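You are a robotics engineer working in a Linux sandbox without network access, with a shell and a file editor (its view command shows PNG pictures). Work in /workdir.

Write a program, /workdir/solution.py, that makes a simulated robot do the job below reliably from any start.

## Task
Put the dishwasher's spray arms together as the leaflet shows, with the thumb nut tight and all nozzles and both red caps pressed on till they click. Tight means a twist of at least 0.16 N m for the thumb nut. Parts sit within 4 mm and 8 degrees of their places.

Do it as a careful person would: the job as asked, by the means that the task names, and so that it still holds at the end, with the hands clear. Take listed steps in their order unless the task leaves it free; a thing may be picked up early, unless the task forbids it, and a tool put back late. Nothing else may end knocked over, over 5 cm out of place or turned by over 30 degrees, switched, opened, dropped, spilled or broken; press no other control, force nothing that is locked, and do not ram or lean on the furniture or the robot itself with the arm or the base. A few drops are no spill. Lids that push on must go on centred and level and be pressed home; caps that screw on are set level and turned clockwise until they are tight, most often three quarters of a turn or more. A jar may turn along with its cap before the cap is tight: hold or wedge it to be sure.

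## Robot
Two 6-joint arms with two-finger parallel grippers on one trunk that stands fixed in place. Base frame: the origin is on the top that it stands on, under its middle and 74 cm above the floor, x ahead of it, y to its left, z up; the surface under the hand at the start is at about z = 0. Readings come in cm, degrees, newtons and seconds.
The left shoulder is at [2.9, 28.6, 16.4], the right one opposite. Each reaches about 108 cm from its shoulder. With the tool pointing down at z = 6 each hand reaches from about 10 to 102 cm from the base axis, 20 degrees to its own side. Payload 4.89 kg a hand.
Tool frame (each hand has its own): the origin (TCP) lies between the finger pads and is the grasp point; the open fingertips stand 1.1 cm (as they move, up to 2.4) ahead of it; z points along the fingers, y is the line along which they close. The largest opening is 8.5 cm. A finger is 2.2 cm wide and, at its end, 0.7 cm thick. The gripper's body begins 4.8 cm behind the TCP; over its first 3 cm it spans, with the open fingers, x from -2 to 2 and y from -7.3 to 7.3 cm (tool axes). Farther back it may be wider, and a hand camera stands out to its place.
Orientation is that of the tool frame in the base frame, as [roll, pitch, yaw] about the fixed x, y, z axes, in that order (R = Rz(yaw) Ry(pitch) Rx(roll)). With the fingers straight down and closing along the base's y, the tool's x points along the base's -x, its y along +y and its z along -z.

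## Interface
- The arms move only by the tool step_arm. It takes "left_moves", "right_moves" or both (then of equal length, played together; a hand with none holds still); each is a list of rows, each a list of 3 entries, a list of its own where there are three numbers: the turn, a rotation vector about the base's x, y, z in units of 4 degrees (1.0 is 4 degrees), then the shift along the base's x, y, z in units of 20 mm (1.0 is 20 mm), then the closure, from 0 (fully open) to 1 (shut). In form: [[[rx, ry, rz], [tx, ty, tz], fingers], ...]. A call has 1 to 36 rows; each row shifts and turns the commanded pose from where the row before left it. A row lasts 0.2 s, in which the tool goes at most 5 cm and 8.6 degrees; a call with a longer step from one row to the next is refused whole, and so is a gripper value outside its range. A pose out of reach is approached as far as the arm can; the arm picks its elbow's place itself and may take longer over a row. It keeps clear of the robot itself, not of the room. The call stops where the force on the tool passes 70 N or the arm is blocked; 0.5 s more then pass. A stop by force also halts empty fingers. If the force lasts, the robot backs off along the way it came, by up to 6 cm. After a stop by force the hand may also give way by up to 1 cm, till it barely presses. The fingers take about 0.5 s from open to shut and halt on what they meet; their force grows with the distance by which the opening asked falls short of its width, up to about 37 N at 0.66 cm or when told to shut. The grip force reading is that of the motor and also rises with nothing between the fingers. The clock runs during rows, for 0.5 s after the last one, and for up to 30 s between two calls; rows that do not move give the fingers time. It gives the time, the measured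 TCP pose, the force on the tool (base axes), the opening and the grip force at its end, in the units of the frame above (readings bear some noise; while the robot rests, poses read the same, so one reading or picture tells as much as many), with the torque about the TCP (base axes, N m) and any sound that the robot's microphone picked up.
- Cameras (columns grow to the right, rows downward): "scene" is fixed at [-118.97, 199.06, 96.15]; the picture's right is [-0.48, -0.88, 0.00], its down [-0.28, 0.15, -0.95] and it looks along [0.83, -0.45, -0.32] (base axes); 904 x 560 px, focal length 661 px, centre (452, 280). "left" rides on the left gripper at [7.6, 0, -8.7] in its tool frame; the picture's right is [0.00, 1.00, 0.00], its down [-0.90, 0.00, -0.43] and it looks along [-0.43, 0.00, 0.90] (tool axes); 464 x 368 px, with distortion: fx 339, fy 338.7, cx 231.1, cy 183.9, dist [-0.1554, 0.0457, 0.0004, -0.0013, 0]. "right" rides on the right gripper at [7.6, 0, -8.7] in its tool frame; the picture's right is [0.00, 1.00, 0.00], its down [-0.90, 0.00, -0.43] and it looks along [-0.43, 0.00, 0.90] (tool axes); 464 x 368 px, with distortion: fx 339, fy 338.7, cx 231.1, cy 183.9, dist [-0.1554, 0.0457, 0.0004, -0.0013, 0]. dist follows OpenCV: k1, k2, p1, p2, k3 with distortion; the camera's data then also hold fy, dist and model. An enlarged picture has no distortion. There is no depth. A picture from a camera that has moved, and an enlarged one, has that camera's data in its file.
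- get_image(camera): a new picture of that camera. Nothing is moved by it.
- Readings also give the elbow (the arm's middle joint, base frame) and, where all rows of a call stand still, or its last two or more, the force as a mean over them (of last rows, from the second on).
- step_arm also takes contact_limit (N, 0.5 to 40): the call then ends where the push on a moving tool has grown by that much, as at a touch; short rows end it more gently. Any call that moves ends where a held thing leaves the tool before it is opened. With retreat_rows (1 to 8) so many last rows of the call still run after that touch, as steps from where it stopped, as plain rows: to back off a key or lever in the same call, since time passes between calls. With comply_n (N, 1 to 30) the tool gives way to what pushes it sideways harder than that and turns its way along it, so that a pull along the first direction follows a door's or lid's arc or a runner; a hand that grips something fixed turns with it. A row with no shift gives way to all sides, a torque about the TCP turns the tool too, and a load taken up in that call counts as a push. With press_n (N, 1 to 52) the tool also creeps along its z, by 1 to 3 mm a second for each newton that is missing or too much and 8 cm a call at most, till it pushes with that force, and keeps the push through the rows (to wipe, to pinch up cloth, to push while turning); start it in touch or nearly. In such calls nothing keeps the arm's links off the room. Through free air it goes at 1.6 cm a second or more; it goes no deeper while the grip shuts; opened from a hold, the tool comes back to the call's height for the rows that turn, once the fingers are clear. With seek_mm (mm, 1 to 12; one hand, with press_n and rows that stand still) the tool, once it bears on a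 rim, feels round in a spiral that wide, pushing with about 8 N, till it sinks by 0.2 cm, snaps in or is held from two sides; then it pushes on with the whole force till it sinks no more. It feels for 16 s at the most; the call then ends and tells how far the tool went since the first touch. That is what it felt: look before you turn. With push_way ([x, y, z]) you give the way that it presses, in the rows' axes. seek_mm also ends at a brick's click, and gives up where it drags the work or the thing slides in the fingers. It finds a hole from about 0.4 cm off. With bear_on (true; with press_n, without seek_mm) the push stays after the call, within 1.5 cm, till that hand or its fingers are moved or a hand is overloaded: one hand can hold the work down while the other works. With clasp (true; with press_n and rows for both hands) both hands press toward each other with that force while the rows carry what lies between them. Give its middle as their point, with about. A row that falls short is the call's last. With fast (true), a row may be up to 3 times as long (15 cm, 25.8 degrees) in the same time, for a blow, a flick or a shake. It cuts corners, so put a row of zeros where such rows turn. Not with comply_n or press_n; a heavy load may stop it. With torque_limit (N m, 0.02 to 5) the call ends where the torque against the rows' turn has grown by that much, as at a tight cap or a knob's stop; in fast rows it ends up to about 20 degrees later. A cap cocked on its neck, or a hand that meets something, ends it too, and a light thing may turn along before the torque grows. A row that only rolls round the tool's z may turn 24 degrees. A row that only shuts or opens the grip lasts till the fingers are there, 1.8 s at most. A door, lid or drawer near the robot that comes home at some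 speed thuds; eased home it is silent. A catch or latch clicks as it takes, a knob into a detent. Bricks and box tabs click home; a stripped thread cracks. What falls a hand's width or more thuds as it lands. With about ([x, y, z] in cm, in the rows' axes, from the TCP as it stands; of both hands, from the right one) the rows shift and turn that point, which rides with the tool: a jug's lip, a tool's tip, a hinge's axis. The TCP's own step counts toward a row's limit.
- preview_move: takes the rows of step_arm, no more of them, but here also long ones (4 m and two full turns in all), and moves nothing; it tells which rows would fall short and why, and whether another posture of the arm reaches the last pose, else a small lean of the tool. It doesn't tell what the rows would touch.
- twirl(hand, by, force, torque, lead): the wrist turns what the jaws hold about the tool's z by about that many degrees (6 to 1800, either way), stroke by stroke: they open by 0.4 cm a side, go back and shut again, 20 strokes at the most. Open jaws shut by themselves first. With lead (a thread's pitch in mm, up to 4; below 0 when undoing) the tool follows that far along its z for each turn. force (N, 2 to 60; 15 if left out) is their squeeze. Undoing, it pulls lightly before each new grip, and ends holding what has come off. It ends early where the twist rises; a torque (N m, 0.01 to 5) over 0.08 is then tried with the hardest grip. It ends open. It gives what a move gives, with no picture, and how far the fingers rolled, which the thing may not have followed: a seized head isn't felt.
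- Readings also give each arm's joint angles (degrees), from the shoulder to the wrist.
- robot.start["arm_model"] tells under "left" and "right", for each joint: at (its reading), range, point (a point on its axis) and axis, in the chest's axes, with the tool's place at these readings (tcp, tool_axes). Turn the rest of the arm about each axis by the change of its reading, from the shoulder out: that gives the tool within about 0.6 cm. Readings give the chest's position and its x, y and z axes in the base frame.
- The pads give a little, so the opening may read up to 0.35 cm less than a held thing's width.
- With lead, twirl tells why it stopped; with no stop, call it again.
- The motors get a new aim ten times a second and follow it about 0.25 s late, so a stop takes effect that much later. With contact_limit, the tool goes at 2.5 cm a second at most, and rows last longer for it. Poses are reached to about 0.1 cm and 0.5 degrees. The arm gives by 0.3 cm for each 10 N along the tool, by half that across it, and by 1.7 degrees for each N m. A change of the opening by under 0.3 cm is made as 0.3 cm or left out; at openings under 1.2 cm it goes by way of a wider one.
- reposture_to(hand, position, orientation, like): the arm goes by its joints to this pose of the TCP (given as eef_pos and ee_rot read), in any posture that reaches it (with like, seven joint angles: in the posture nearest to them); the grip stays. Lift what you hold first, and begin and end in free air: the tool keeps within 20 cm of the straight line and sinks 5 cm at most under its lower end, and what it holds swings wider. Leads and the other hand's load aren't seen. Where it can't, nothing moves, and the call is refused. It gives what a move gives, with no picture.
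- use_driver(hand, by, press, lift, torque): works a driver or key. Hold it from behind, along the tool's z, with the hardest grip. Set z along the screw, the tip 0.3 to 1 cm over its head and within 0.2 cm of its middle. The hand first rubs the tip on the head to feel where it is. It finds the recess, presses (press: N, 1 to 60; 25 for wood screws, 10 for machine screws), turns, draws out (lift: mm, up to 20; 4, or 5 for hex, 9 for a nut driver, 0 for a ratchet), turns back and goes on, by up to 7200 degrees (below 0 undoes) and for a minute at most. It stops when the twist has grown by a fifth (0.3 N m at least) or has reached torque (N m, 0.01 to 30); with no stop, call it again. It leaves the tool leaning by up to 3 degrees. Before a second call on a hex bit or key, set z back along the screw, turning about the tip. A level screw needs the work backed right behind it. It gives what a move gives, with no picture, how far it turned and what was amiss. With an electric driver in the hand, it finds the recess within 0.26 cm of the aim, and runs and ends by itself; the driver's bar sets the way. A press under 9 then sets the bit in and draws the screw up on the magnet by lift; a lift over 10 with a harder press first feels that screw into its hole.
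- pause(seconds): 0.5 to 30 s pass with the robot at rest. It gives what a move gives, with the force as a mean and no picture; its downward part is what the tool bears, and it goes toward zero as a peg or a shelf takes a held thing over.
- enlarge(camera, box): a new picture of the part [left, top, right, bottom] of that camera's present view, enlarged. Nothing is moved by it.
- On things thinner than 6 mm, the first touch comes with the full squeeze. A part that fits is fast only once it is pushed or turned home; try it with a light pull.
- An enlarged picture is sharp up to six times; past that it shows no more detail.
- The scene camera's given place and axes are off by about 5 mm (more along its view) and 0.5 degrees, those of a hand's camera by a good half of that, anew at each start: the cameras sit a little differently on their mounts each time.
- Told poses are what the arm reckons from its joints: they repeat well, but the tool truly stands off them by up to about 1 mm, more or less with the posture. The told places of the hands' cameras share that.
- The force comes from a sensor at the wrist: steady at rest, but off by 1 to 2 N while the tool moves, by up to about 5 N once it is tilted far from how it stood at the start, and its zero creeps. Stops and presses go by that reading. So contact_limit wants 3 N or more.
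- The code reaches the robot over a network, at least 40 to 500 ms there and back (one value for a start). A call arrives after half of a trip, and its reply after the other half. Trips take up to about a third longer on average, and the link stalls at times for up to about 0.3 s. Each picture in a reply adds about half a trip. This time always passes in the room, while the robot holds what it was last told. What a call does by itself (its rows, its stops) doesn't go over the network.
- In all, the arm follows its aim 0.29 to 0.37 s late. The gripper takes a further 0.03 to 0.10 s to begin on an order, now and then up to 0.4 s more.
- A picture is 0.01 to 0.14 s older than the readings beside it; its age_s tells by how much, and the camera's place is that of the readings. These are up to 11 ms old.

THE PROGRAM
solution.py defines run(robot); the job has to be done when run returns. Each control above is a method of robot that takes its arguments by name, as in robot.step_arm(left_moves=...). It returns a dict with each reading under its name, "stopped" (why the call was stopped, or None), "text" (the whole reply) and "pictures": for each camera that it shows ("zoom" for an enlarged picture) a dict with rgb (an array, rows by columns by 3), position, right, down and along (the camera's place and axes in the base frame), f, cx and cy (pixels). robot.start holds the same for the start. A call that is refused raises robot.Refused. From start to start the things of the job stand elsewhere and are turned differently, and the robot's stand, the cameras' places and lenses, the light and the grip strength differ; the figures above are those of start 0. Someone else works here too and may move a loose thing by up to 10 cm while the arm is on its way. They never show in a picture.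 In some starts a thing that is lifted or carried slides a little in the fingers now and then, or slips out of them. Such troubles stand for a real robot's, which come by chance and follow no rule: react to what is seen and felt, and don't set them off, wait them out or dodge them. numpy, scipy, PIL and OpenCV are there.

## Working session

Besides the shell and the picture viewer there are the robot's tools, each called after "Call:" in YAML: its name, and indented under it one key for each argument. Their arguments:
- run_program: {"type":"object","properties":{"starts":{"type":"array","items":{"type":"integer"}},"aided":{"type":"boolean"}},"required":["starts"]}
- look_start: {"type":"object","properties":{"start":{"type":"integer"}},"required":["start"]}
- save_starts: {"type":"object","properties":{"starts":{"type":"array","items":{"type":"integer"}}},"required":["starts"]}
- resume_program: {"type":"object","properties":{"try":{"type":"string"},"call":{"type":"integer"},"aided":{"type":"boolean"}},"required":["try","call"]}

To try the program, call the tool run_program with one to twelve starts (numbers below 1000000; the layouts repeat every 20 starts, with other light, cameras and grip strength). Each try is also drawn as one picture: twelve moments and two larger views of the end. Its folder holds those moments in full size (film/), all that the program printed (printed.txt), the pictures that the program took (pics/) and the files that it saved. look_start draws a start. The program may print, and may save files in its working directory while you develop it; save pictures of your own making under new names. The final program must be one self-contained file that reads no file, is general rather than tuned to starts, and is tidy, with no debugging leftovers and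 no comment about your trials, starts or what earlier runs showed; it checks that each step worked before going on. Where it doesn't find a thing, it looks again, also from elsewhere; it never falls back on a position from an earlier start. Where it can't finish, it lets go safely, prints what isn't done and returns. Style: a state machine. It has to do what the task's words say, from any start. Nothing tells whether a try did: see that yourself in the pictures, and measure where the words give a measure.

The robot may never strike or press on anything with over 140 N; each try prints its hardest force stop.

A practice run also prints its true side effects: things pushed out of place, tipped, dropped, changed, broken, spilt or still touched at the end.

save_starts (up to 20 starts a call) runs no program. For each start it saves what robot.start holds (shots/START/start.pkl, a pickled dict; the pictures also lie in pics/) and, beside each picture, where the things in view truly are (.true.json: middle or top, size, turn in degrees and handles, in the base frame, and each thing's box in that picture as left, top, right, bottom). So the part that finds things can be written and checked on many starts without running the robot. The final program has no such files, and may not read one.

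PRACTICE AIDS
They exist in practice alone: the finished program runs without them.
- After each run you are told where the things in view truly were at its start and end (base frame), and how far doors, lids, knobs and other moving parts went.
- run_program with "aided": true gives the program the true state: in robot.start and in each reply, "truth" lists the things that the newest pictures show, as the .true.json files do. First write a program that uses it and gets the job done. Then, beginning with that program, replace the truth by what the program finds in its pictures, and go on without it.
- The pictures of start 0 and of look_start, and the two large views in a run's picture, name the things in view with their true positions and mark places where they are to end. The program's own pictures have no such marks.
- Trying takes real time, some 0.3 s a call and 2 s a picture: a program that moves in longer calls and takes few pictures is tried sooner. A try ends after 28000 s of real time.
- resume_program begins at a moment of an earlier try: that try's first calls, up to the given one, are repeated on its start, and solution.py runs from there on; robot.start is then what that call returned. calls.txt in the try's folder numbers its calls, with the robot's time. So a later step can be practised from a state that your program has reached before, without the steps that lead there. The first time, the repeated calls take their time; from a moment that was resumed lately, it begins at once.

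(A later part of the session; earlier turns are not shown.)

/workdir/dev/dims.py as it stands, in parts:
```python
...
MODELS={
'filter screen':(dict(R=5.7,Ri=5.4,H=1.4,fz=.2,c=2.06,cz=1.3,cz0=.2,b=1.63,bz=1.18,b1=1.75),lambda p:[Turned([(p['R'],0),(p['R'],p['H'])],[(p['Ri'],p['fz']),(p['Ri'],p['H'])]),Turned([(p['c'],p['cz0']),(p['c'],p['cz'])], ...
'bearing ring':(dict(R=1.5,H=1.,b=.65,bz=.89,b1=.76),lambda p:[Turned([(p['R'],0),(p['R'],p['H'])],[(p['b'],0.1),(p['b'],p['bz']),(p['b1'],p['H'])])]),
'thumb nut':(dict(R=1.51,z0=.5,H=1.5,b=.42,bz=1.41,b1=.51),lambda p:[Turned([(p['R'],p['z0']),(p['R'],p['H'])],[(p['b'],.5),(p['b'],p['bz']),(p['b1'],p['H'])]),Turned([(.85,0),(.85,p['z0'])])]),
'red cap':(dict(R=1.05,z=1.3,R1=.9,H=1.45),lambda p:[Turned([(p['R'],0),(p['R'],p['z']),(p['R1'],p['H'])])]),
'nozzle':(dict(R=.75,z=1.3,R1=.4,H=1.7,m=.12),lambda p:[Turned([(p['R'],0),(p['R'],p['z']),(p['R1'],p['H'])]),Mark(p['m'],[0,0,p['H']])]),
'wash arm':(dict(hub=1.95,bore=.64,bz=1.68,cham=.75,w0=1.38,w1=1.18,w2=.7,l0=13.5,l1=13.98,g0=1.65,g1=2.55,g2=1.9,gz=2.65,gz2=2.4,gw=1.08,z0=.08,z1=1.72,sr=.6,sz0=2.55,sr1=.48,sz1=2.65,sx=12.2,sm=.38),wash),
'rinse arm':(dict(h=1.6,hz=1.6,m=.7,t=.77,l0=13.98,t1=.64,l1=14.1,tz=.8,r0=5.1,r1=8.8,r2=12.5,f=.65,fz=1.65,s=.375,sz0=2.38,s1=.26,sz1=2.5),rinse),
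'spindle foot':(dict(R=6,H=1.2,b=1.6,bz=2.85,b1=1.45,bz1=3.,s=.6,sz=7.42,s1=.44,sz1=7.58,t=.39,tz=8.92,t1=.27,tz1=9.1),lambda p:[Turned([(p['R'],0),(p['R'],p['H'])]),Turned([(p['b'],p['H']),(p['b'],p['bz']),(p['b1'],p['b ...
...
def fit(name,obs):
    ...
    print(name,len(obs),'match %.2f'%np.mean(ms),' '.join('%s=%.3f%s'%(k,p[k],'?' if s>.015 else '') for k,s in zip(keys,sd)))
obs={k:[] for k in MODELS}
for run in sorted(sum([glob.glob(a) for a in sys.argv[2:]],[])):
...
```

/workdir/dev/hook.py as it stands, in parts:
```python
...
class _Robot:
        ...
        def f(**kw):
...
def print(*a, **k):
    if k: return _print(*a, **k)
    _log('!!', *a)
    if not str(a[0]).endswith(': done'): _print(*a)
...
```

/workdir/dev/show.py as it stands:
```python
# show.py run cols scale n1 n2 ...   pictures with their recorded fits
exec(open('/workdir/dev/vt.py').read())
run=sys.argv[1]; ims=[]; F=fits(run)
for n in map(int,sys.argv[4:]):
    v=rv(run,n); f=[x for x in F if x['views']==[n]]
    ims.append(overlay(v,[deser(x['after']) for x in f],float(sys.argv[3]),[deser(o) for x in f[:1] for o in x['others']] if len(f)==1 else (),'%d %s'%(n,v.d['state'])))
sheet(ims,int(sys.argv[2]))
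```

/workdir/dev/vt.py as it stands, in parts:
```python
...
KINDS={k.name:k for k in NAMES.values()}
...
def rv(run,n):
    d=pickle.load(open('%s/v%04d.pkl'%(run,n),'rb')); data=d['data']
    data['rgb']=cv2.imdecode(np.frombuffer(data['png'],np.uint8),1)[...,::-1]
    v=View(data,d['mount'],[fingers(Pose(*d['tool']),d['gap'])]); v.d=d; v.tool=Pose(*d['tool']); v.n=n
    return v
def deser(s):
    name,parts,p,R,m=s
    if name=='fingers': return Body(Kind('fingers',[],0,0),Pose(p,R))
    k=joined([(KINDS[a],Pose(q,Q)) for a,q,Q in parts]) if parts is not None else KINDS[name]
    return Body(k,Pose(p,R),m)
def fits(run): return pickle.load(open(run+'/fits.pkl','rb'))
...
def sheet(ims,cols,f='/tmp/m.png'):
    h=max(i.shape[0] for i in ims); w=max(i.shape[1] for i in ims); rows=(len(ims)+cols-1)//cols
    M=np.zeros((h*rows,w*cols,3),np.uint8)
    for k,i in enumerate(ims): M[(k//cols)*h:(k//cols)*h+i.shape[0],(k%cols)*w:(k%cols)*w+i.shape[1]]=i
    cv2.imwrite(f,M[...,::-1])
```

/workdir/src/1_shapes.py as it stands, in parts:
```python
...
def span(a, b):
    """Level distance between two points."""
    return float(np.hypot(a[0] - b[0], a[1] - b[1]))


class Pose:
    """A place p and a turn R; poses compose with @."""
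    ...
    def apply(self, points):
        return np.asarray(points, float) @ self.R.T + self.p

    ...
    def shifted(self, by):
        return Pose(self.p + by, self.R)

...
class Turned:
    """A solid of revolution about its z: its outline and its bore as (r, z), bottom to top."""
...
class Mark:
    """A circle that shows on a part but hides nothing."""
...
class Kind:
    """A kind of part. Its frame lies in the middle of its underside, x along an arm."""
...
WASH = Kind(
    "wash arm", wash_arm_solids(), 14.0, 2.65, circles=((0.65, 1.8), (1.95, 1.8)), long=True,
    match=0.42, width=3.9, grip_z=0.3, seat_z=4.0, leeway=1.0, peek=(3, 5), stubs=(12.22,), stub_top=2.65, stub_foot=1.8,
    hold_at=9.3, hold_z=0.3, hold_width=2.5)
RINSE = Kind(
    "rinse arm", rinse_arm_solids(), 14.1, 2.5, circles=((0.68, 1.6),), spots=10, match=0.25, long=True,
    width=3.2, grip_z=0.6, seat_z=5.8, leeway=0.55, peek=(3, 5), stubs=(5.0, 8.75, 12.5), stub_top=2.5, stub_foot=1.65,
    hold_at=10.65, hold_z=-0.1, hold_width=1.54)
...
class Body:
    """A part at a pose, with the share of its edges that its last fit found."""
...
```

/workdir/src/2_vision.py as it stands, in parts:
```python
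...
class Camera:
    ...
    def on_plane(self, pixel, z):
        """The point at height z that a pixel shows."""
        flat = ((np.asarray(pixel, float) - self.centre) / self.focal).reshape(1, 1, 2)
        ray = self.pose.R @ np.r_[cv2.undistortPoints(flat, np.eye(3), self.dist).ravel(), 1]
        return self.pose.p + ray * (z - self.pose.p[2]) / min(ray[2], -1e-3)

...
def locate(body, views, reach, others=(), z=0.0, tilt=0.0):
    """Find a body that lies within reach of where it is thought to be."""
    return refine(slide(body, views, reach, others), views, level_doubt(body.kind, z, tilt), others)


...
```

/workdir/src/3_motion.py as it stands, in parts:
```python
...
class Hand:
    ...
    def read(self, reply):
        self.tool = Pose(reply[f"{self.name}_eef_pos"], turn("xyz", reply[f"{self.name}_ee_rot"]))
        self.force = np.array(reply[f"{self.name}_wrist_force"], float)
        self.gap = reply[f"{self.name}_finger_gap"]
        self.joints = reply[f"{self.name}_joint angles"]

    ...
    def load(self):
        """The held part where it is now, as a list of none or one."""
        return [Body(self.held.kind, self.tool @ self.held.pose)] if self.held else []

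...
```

```bash
cd /workdir; grep -A28 "PRESS_ON nozzle right call 290" runs/016_start47/log.txt | cut -c1-200 | grep -v "fit.* nozzle"; grep -A26 "PRESS_ON nozzle right call 281" runs/016_start46/log.txt | cut -c1-200| grep -v "fit.* nozzle"; python dev/show.py runs/016_start47 3 1.4 293 294 316 334 283 259
```

```text
== PRESS_ON nozzle right call 290 t 699.7 cpu 22
  #292 704.5  r [38.   -8.75 13.5 ] [97.7 -0.3  0.1] F[ 0.2 -0.9 -0.2] g1.50  
    fit [293] assembly [36.51  1.93  0.  ] yaw 7.9 tilt 0.0 moved [-0.14  0.05  0.  ] m 0.44 err [-0.09  0.03 -0.05] tilt 0
  #295 708.4  r [ 38.18 -10.45  11.87] [97.7 -0.2  0.1] F[-0.4 -0.2 -0.3] g1.50  
  #296 710.3  r [ 38.26 -10.43  11.02] [97.7 -0.2  0.1] F[-0.2 -0.6 -1.6] g1.50 {'contact_limit': 4} ['stopped in row 5 (right hand): the force on the tool changed by as much as was asked; the command
  #297 711.7  l [35.33 12.45  8.2 ] [-83.1   0.2  -0. ] F[ 0.3 -0.2  3.5] g1.53 r [ 38.17 -10.36  10.98] [97.2 -0.3  0. ] F[1.2 0.1 1.3] g1.50  
  #298 713.0  l [35.32 12.45  8.23] [-82.9   0.4  -0.1] F[-0.7 -0.7  7.3] g1.53 r [ 38.22 -10.36  10.94] [97.2 -0.2  0.1] F[-0.1 -1.9  5.9] g1.50  
  #299 714.4  l [35.32 12.45  8.23] [-82.9   0.4  -0.1] F[-2.1  0.2 12.1] g1.53 r [ 38.22 -10.37  10.93] [97.2 -0.2  0.1] F[-1.7 -2.2  9.8] g1.50  
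  #300 715.7  l [35.34 12.44  8.26] [-83.    0.5  -0.1] F[-2.5  0.5 15.8] g1.53 r [ 38.2  -10.37  10.89] [97.2 -0.1  0. ] F[-1.8 -2.2 14.4] g1.50  
  #301 717.1  l [35.35 12.44  8.25] [-83.    0.5  -0.1] F[-3.5  1.7 19.8] g1.53 r [ 38.2  -10.33  10.87] [97.2 -0.1  0. ] F[-2.7 -1.9 17.1] g1.50  
  #302 718.5  l [35.36 12.44  8.27] [-83.    0.4  -0. ] F[-3.8  2.4 23. ] g1.53 r [ 38.19 -10.28  10.72] [97.2 -0.2 -0.3] F[-2.1  0.9 18.8] g1.50  
  #303 719.9  l [35.39 12.44  8.18] [-83.    0.2  -0. ] F[-3.4  3.1 20.5] g1.56 r [ 38.18 -10.41  10.41] [97.2  0.  -0.2] F[-1.  -2.2 17. ] g1.50  
  #304 721.2  l [35.38 12.43  8.22] [-83.    0.4  -0. ] F[-3.6  1.6 21.5] g1.56 r [ 38.21 -10.39  10.36] [97.2  0.2 -0.2] F[-1.2 -5.1 20.2] g1.50  
  #305 722.5  l [35.38 12.43  8.22] [-83.    0.3   0. ] F[-5.5  2.9 25.6] g1.53 r [ 38.21 -10.4   10.29] [97.2  0.1 -0.2] F[-2.  -5.1 22.9] g1.50  
  #306 723.9  l [35.38 12.44  8.22] [-82.9   0.1   0. ] F[-5.2  0.6 27.9] g1.53 r [ 38.23 -10.4   10.27] [97.2 -0.  -0.3] F[-2.6 -6.4 26.5] g1.50  
  #307 725.4  l [35.38 12.39  8.11] [-82.9   0.2   0. ] F[-6.7  2.7 28.2] g1.53 r [ 38.22 -10.37  10.12] [97.2  0.  -0.2] F[-3.5 -7.3 28.5] g1.50  
  #308 726.6  l [35.35 12.4   8.05] [-82.9   0.1   0.1] F[-5.4  0.1 27.9] g1.53 r [ 38.25 -10.37   9.98] [97.2 -0.  -0.3] F[-3.  -6.1 29.3] g1.50  
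  #309 728.0  l [35.36 12.4   8.05] [-82.9   0.1   0.1] F[-5.1  0.  28. ] g1.53 r [ 38.23 -10.37   9.82] [97.2 -0.  -0.3] F[-1.7 -5.4 30.1] g1.50  
  #310 729.5  l [35.35 12.38  8.  ] [-82.9   0.1   0.1] F[-4.9 -0.1 28. ] g1.53 r [ 38.27 -10.36   9.65] [97.2 -0.  -0.3] F[-3.5 -6.8 30.9] g1.50  
  #311 730.8  l [35.36 12.37  7.99] [-82.9   0.1   0.1] F[-4.9  0.4 28.2] g1.53 r [ 38.26 -10.38   9.59] [97.2 -0.1 -0.4] F[-2.9 -5.7 31.9] g1.50  
  #312 732.1  l [35.34 12.36  7.94] [-82.9   0.1   0.1] F[-4.2  0.4 28.2] g1.53 r [ 38.25 -10.33   9.37] [97.2 -0.1 -0.4] F[-2.1 -4.5 30.7] g1.50  
  #313 733.9  l [35.29 12.42  8.06] [-83.1   0.3  -0.2] F[ 0.5 -2.8  1. ] g1.53 r [ 38.11 -10.31   9.42] [97.1 -0.4 -0.1] F[ 1.2  2.8 -1.2] g1.50  
  #314 735.4  r [ 38.17 -10.39   9.5 ] [97.1 -0.3 -0.1] F[ 0.8  0.8 -0.4] g2.58  
== CHECK nozzle right call 314 t 735.4 cpu 23
  #315 737.3  r [ 38.44 -12.87  12.97] [97.2 -0.1 -0.4] F[ 0.1 -0.4 -0.4] g2.58  
== PRESS_ON nozzle right call 281 t 527.6 cpu 21
  #283 531.5  r [ 31.25 -10.24  13.39] [97.2 -0.3  0.1] F[ 0.2  0.5 -0.6] g1.48  ['head pan, tilt: [0.0, 60.5]']
    fit [284] assembly [29.9  0.5  0. ] yaw 7.2 tilt 0.0 moved [ 0.04 -0.01  0.  ] m 0.45 err [ 0.   -0.1  -0.05] tilt 0
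  #286 533.5  r [ 31.52 -11.85  11.92] [97.1  0.1 -0.2] F[-0.2  0.7 -0.3] g1.48  ['head pan, tilt: [0.0, 60.5]']
  #287 535.1  r [ 31.5  -11.87  10.75] [97.1  0.  -0.1] F[ 0.2  1.4 -0.5] g1.48 {'contact_limit': 4} ['head pan, tilt: [0.0, 60.5]', 'stopped in row 5 (right hand): the force on the tool changed by as
  #288 536.1  l [28.64 11.1   8.13] [-83.2   0.    0. ] F[-0.3  0.5  2.9] g1.51 r [ 31.41 -11.86  10.72] [97.6  0.  -0.2] F[0.8 0.  1.9] g1.48  ['head pan, tilt: [0.0, 60.5]']
  #289 536.9  l [28.64 11.09  8.16] [-83.2   0.2  -0.1] F[-1.1  0.2  6.1] g1.51 r [ 31.44 -11.84  10.67] [97.6  0.  -0.2] F[-0.4 -0.6  6.2] g1.48  ['head pan, tilt: [0.0, 60.5]']
  #290 537.8  l [28.64 11.12  8.19] [-83.3   0.2   0. ] F[-0.8  1.   8.6] g1.51 r [ 31.42 -11.86  10.64] [97.6  0.  -0.3] F[ 0.2 -0.5  8.3] g1.48  ['head pan, tilt: [0.0, 60.5]']
  #291 538.7  l [28.66 11.11  8.22] [-83.3   0.2  -0.1] F[-1.9  1.6 12.2] g1.51 r [ 31.43 -11.87  10.59] [97.6  0.1 -0.3] F[-0.7 -1.5 12.2] g1.48  ['head pan, tilt: [0.0, 60.5]']
  #292 539.5  l [28.63 11.11  8.23] [-83.1   0.2   0. ] F[-1.7  1.7 16.8] g1.51 r [ 31.43 -11.85  10.55] [97.7  0.1 -0.4] F[-0.7 -2.6 16.9] g1.48  ['head pan, tilt: [0.0, 60.5]']
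  #293 540.4  l [28.65 11.12  8.2 ] [-83.2  -0.1   0. ] F[-4.   4.1 21.7] g1.51 r [ 31.43 -11.85  10.44] [97.6  0.1 -0.3] F[-2.5 -2.9 18.6] g1.48  ['head pan, tilt: [0.0, 60.5]']
  #294 541.3  l [28.66 11.1   8.23] [-83.1   0.1  -0. ] F[-4.8  3.7 22.6] g1.51 r [ 31.44 -11.88  10.36] [97.6  0.1 -0.4] F[-2.2 -3.4 21.1] g1.48  ['head pan, tilt: [0.0, 60.5]']
  #295 542.1  l [28.62 11.06  8.25] [-83.    0.    0.1] F[-3.7  3.6 25.6] g1.51 r [ 31.49 -11.86  10.27] [97.7  0.2 -0.4] F[-2.8 -4.2 24.8] g1.48  ['head pan, tilt: [0.0, 60.5]']
  #296 543.0  l [28.67 11.07  8.17] [-83.   -0.1   0. ] F[-6.3  3.9 28.3] g1.51 r [ 31.49 -11.85  10.18] [97.6  0.3 -0.4] F[-3.8 -5.7 26.9] g1.48  ['head pan, tilt: [0.0, 60.5]']
  #297 543.9  l [28.68 11.05  8.18] [-83.   -0.1   0. ] F[-6.   3.7 28.5] g1.51 r [ 31.5  -11.82  10.06] [97.6  0.1 -0.4] F[-4.4 -3.5 27.9] g1.48  ['head pan, tilt: [0.0, 60.5]']
  #298 544.7  l [28.66 11.05  8.14] [-83.   -0.3   0.1] F[-4.5  1.4 28. ] g1.51 r [ 31.51 -11.8    9.89] [97.6  0.1 -0.5] F[-3.6 -2.3 28.8] g1.48  ['head pan, tilt: [0.0, 60.5]']
  #299 545.6  l [28.66 11.03  8.07] [-83.1  -0.3   0. ] F[-6.1  1.5 28.7] g1.51 r [ 31.51 -11.77   9.65] [97.6  0.  -0.4] F[-4.5 -3.2 28.6] g1.48  ['head pan, tilt: [0.0, 60.5]']
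  #300 546.5  l [28.67 11.03  8.07] [-83.1  -0.3   0. ] F[-5.9  0.9 28.5] g1.51 r [ 31.5  -11.77   9.62] [97.6 -0.1 -0.5] F[-4.5 -1.4 30.9] g1.48  ['head pan, tilt: [0.0, 60.5]']
  #301 547.3  l [28.65 11.02  8.04] [-83.   -0.3   0.1] F[-4.3  1.  29.2] g1.51 r [ 31.51 -11.77   9.36] [97.6 -0.1 -0.5] F[-3.4 -1.  29.7] g1.48  ['head pan, tilt: [0.0, 60.5]']
  #302 548.6  l [28.55 11.03  8.14] [-83.2  -0.3  -0.1] F[-0.3 -4.1  0.3] g1.51 r [ 31.34 -11.77   9.45] [97.6 -0.2 -0.1] F[ 0.8  3.6 -1.8] g1.48  ['head pan, tilt: [0.0, 60.5]']
  #303 549.7  r [ 31.35 -11.87   9.44] [97.6 -0.2 -0.1] F[ 0.5 -0.5 -0.5] g2.59  ['head pan, tilt: [0.0, 60.5]']
== CHECK nozzle right call 303 t 549.7 cpu 21
  #304 551.1  r [ 31.71 -14.36  12.93] [97.6 -0.3 -0.1] F[-0.4  0.4 -1.1] g2.59  ['head pan, tilt: [0.0, 60.5]']
```

View /tmp/m.png

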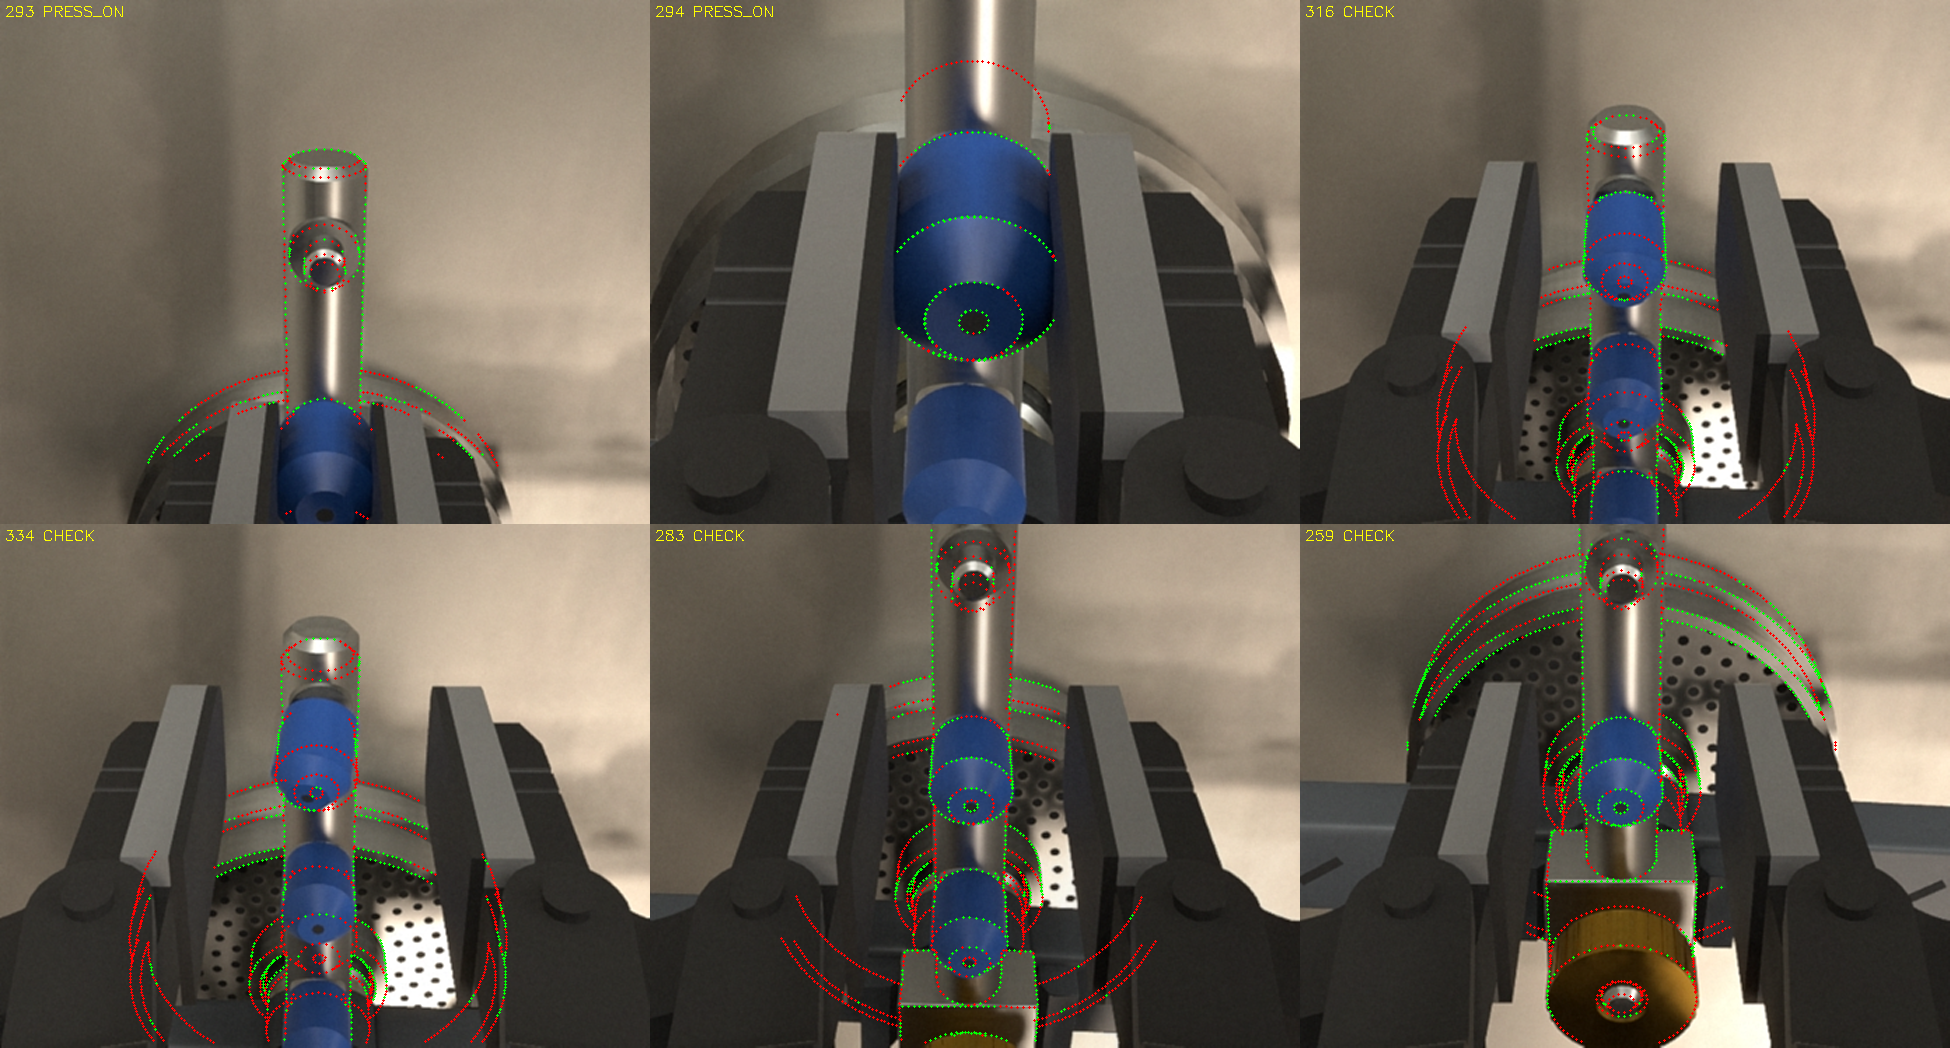

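```bash
cd /workdir; cat > /tmp/a.py <<'E'
exec(open('/workdir/dev/vt.py').read())
ims=[]
for run,n in (('47',293),('46',284),('45',296),('45',413),('44',283),('44',383),('47',163),('44',153)):
    run='runs/016_start'+run; v=rv(run,n); f=[x for x in fits(run) if x['views']==[n]][0]; b=deser(f['after'])
    c=(232,150); im=v.rgb.astype(np.uint8)[60:240,142:322]; ims.append(cv2.resize(im,None,fx=2.6,fy=2.6,interpolation=cv2.INTER_CUBIC))
sheet(ims,4)
E
python /tmp/a.py
```

```text
(no output)
```

View /tmp/m.png

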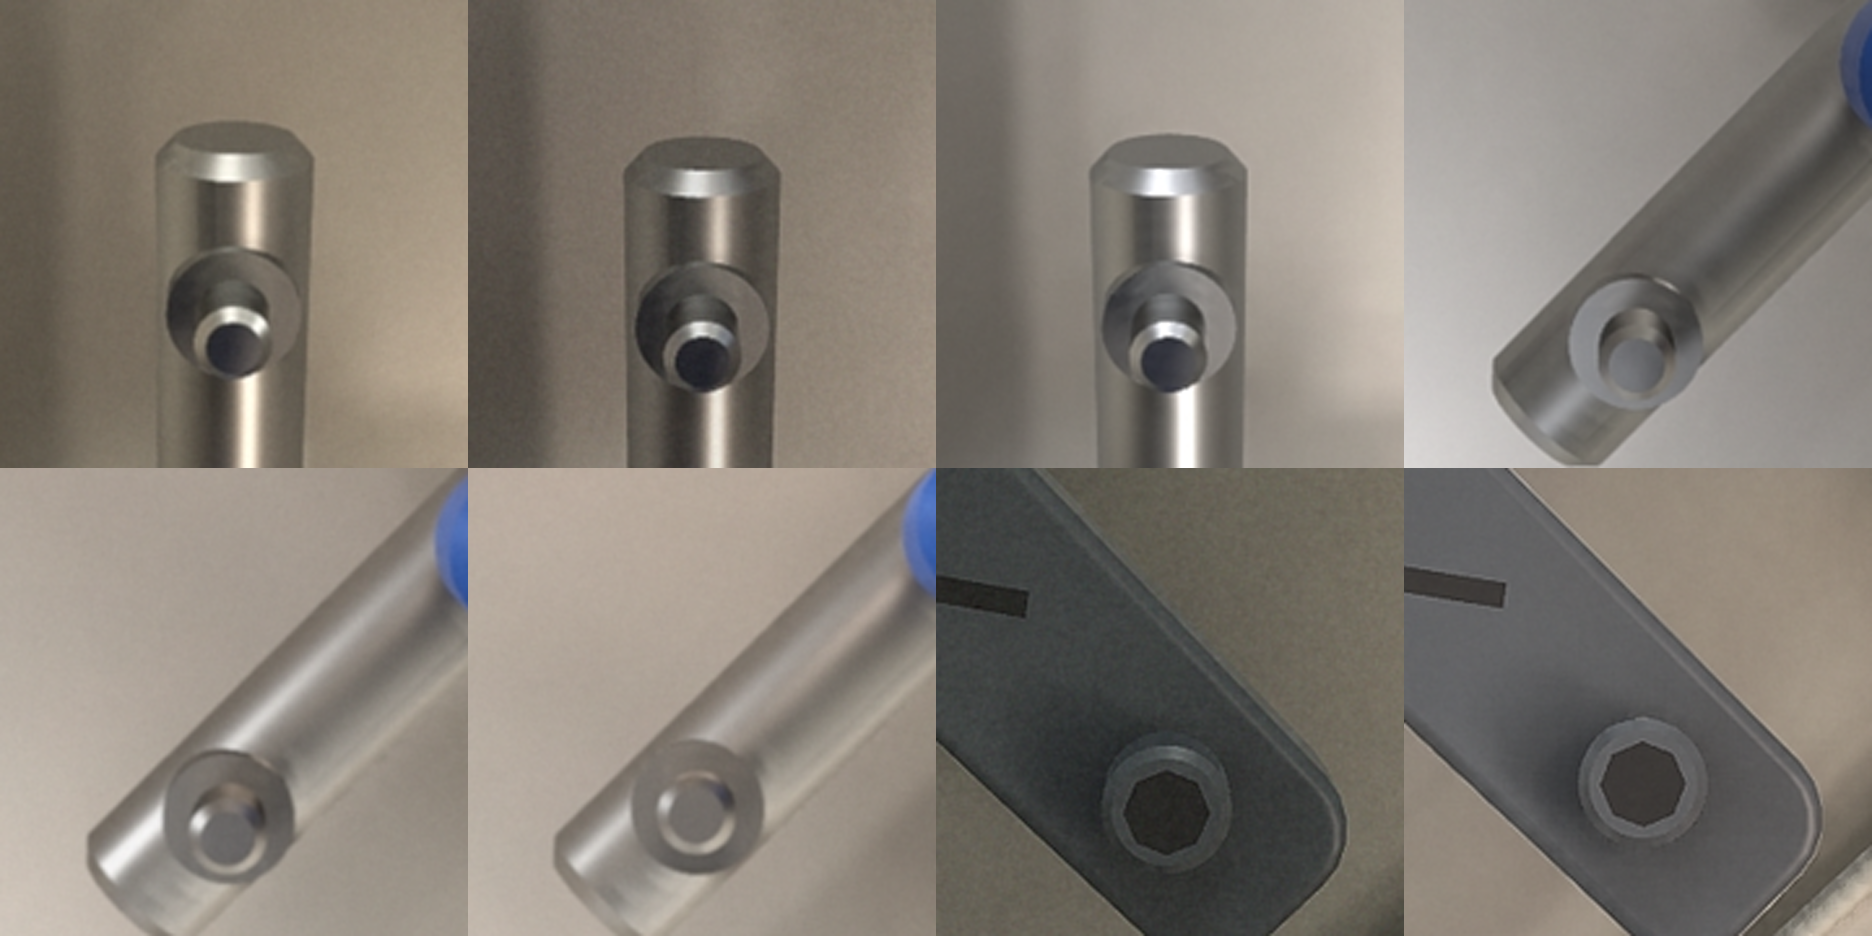

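```bash
cd /workdir; cat > dev/dims2.py <<'E'
src=open('/workdir/dev/dims.py').read(); exec(src[:src.index("obs={k:[]")])
MODELS['rinse arm'][0].update(t=.76,l0=14.0,l1=14.2,t1=.57,r0=5.,r1=8.75,f=.64,fz=1.67,s=.355,h=1.58)
MODELS['wash arm'][0].update(hub=1.99,sr=.58,sx=12.22,w0=1.365,w1=1.175)
obs={'rinse arm':[],'wash arm':[]}
for run in sorted(glob.glob('runs/016*')):
    for x in fits(run):
        if x['state']!='PRESS_ON' or x['after'][0]!='assembly': continue
        names=[p[0] for p in x['after'][1]]; arm=RINSE if 'rinse arm' in names else WASH
        v=rv(run,x['views'][0]); b=deser(x['after']); seat=[Pose(p[1],p[2]) for p in x['after'][1] if p[0]==arm.name][0]
        others=[deser(o) for o in x['others']]+[Body(KINDS[p[0]],b.pose@Pose(p[1],p[2])) for p in x['after'][1] if p[0] in('nozzle','red cap')]
        pose=b.pose@seat
        # start from the stub alone
        c=v.on_plane(v.size/2,pose.p[2]+arm.stub_foot); st=min((pose.apply([s*r,0,0]) for r in arm.stubs for s in(1,-1)),key=lambda p:span(p,c))
        K=Kind('s',[Turned([(0.64,1.3),(0.64,1.67),(0.355,1.671),(0.355,2.38),(0.26,2.5)])] if arm is RINSE else [Turned([(0.58,1.8),(0.58,2.55),(0.48,2.65)]),Mark(.38,[0,0,2.65])],.6,2.5)
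        s=locate(Body(K,Pose(st)),[v],.5,others)
        print(run[-2:],v.n,arm.name,'r %.1f'%span(st,pose.p),(s.pose.p-st)@pose.R,'m %.2f'%s.match)
        obs[arm.name].append(dict(v=v,pose=pose.shifted(s.pose.p-st),z0=pose.p[2],z=.1,t=.1,others=others))
for k in obs: fit(k,obs[k])
E
python dev/dims2.py
```

```text
44 153 wash arm r 12.2 [0.01 0.01 0.  ] m 0.91
44 195 wash arm r 12.2 [-0.   -0.01  0.  ] m 0.91
44 234 rinse arm r 5.0 [-0.03  0.    0.  ] m 0.66
44 257 rinse arm r 8.8 [-0.06  0.    0.  ] m 0.65
44 283 rinse arm r 12.5 [-0.04 -0.02  0.  ] m 0.73
44 330 rinse arm r 5.0 [-0.01  0.02  0.  ] m 0.72
44 357 rinse arm r 8.7 [0.01 0.02 0.  ] m 0.82
44 383 rinse arm r 12.5 [0.04 0.01 0.  ] m 0.72
45 166 wash arm r 12.2 [-0.01 -0.01  0.  ] m 0.72
45 206 wash arm r 12.2 [-0.   -0.02  0.  ] m 0.77
45 245 rinse arm r 5.0 [-0.03  0.02  0.  ] m 0.69
45 271 rinse arm r 8.8 [-0.09  0.01  0.  ] m 0.70
45 296 rinse arm r 12.5 [-0.07 -0.    0.  ] m 0.73
45 339 rinse arm r 5.0 [-0.01 -0.01  0.  ] m 0.74
45 385 rinse arm r 8.8 [0.08 0.   0.  ] m 0.73
45 413 rinse arm r 12.5 [0.05 0.01 0.  ] m 0.66
46 151 wash arm r 12.2 [0.01 0.01 0.  ] m 0.67
46 193 wash arm r 12.2 [-0.01 -0.01  0.  ] m 0.72
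46 234 rinse arm r 5.0 [-0.    0.01  0.  ] m 0.77
46 259 rinse arm r 8.8 [-0.04  0.    0.  ] m 0.72
46 284 rinse arm r 12.5 [-0. -0.  0.] m 0.76
47 163 wash arm r 12.2 [0.02 0.   0.  ] m 0.63
47 205 wash arm r 12.2 [-0.02  0.02  0.  ] m 0.64
47 244 rinse arm r 5.0 [0. 0. 0.] m 0.68
47 269 rinse arm r 8.7 [-0.08  0.    0.  ] m 0.66
47 293 rinse arm r 12.5 [-0.09 -0.01  0.  ] m 0.65
rinse arm 18 match 0.72 h=1.570 hz=1.606? m=0.707? t=0.777 l0=14.000? t1=0.570? l1=14.203? tz=0.799? r0=4.984? r1=8.766? r2=12.553? f=0.646 fz=1.698? s=0.362 sz0=2.384? s1=0.255 sz1=2.508?
wash arm 8 match 0.85 hub=1.990? bore=0.640? bz=1.680? cham=0.750? w0=1.368 w1=1.189 w2=0.706? l0=13.508? l1=13.976? g0=1.650? g1=2.550? g2=1.900? gz=2.650? gz2=2.400? gw=1.080? z0=0.084? z1=1.693? sr=0.597 sz0=2.551? sr1=0.500 sz1=2.678? sx=12.216? sm=0.377
```

```bash
cd /workdir; cat > dev/tr.py <<'E'
# tr.py run name-substring n1 n2...  (truth)
import pickle,sys,glob
fs=['%s/v%04d.pkl'%(sys.argv[1],int(n)) for n in sys.argv[3:]] or sorted(glob.glob(sys.argv[1]+'/v*.pkl'))
for f in fs:
    d=pickle.load(open(f,'rb'))
    print(f[-8:-4],d['state'],[(t['name'][-6:],t['centre'],t['tilt']) for t in d['truth'] if any(s in t['name'] for s in sys.argv[2].split(',')) and t['centre'][2]>3])
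E
python dev/tr.py runs/016_start45 'nozzle,rinse arm' 271 286 296 311 $(ls runs/016_start45/v03[1-9]*.pkl | sed 's/.*v0//;s/.pkl//' | sed -n 2,5p) 374 402 427; python - <<'E'
import pickle
d=pickle.load(open('/workdir/runs/016_start45/v0286.pkl','rb')); print([t for t in d['truth'] if 'nozzle' in t['name']][0])
E
grep -A22 "PRESS_ON nozzle right call 268" runs/016_start45/log.txt | cut -c1-180| grep -v "fit.* nozzle"
```

```text
0271 PRESS_ON [('se arm', [28.1, -4.9, 7.1], 0), ('nozzle', [28.7, -12.0, 11.7], 0)]
0286 CHECK [('se arm', [28.1, -4.9, 7.1], 0), ('nozzle', [28.6, -9.9, 8.4], 0), ('nozzle', [28.9, -13.6, 8.4], 8)]
0296 PRESS_ON [('se arm', [28.1, -4.9, 7.1], 0), ('nozzle', [29.2, -15.9, 11.7], 0)]
0311 CHECK [('se arm', [28.1, -4.9, 7.1], 0), ('nozzle', [29.4, -17.4, 8.3], 0), ('nozzle', [28.6, -9.9, 8.3], 1), ('nozzle', [29.0, -13.6, 8.4], 6)]
0316 TURN_ARMS [('se arm', [28.1, -4.9, 7.1], 0), ('nozzle', [28.6, -9.9, 8.4], 0), ('nozzle', [29.0, -13.6, 8.4], 6)]
0323 TURN_ARMS [('se arm', [28.2, -4.9, 7.1], 0), ('nozzle', [28.0, 0.1, 8.4], 0), ('nozzle', [27.9, 3.9, 8.4], 5)]
0326 HOLD_ARM [('se arm', [28.2, -4.9, 7.1], 0), ('nozzle', [27.7, 7.7, 8.4], 1), ('nozzle', [28.0, 0.1, 8.4], 0), ('nozzle', [27.9, 3.9, 8.4], 5)]
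0332 PICK [('se arm', [28.1, -4.8, 7.1], 0)]
0374 CHECK [('se arm', [28.1, -4.9, 7.1], 0), ('nozzle', [28.3, -9.9, 8.4], 2)]
0402 CHECK [('se arm', [28.1, -4.9, 7.1], 0), ('nozzle', [28.4, -13.7, 8.4], 1), ('nozzle', [28.3, -9.9, 8.4], 1)]
0427 CHECK [('se arm', [28.1, -4.9, 7.1], 1), ('nozzle', [28.4, -13.7, 8.3], 1), ('nozzle', [28.6, -17.5, 8.3], 0), ('nozzle', [28.3, -9.9, 8.3], 1)]
{'name': 'rinse nozzle', 'centre': [28.6, -9.9, 8.4], 'size': [1.5, 1.5, 1.7], 'yaw': 96.0, 'tilt': 0, 'foot_top_z': [7.5, 9.2]}
== PRESS_ON nozzle right call 268 t 592.4 cpu 21
  #270 596.5  r [ 28.75 -12.    13.48] [95.3 -0.2  0. ] F[ 1.1 -0.1  0.7] g1.49  
    fit [271] assembly [28.15 -4.87  0.  ] yaw 5.1 tilt 0.0 moved [0.02 0.03 0.  ] m 0.55 err [ 0.05 -0.07 -0.05] tilt 0
  #273 599.3  r [ 28.94 -13.57  12.01] [95.2 -0.2  0. ] F[ 0.7 -0.3  0.6] g1.49  
  #274 601.1  r [ 28.96 -13.55  10.8 ] [95.2 -0.2  0. ] F[ 0.7  0.1 -0.6] g1.49 {'contact_limit': 4} ['stopped in row 5 (right hand): the force on the tool changed by as much as wa
  #275 602.2  l [27.08  5.67  8.19] [-84.4  -0.1  -0. ] F[-0.3  1.9  0.3] g1.52 r [ 28.95 -13.52  10.77] [95.2  0.3  0.3] F[ 2.  -1.7  3.8] g1.49  
  #276 603.3  l [27.07  5.67  8.21] [-84.3   0.   -0.1] F[-1.1  2.3  5. ] g1.52 r [ 28.97 -13.53  10.75] [95.3  0.3  0.4] F[ 0.4 -1.   9.1] g1.49  
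  #277 604.4  l [27.07  5.67  8.19] [-84.3   0.   -0.1] F[-2.   2.8  7.9] g1.52 r [ 28.99 -13.52  10.75] [95.3  0.3  0.4] F[-0.5 -1.7 12.5] g1.49  
  #278 605.5  l [27.08  5.68  8.2 ] [-84.3   0.   -0.1] F[-1.9  3.4 10.6] g1.52 r [ 29.02 -13.51  10.75] [95.2  0.5  0.3] F[-0.5 -4.4 17.4] g1.49  
  #279 606.5  l [27.1   5.68  8.22] [-84.4   0.1  -0. ] F[-2.   3.6 13.8] g1.52 r [ 29.   -13.51  10.7 ] [95.2  0.4  0.2] F[-0.1 -3.  22. ] g1.49  
  #280 607.6  l [27.11  5.69  8.21] [-84.4   0.   -0.1] F[-3.1  4.5 16.4] g1.52 r [ 29.01 -13.49  10.67] [95.2  0.4  0.3] F[-1.4 -4.7 25. ] g1.49  
  #281 608.8  l [27.1   5.67  8.23] [-84.3   0.    0.1] F[-2.4  7.1 19.4] g1.52 r [ 29.04 -13.5   10.59] [95.2  0.3  0.2] F[-0.8 -3.6 27.3] g1.49  
  #282 609.8  l [27.1   5.69  8.14] [-84.2  -0.2   0.1] F[-2.1  7.3 16.6] g1.52 r [ 29.02 -13.51  10.1 ] [95.3  0.3  0.2] F[-0.4 -4.9 21.3] g1.49  ['heard: snap']
  #283 611.1  l [27.07  5.67  8.17] [-84.4  -0.2   0. ] F[ 1.5  3.1 -0.2] g1.52 r [ 28.95 -13.51  10.15] [95.3  0.2  0.3] F[ 2.9 -1.3 -0.8] g1.49  
  #284 612.5  r [ 28.94 -13.53  10.28] [95.3  0.2  0.4] F[1.1 0.  0.9] g2.64  
== CHECK nozzle right call 284 t 612.5 cpu 21
  #285 614.0  r [ 29.12 -16.08  13.01] [95.3  0.2  0.4] F[0.5 0.1 0.6] g2.64  
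    fit [286] assembly [28.12 -4.89  0.  ] yaw 5.5 tilt 0.0 moved [-0.08  0.02  0.  ] m 0.57 err [ 0.02 -0.09 -0.05] tilt 0
```

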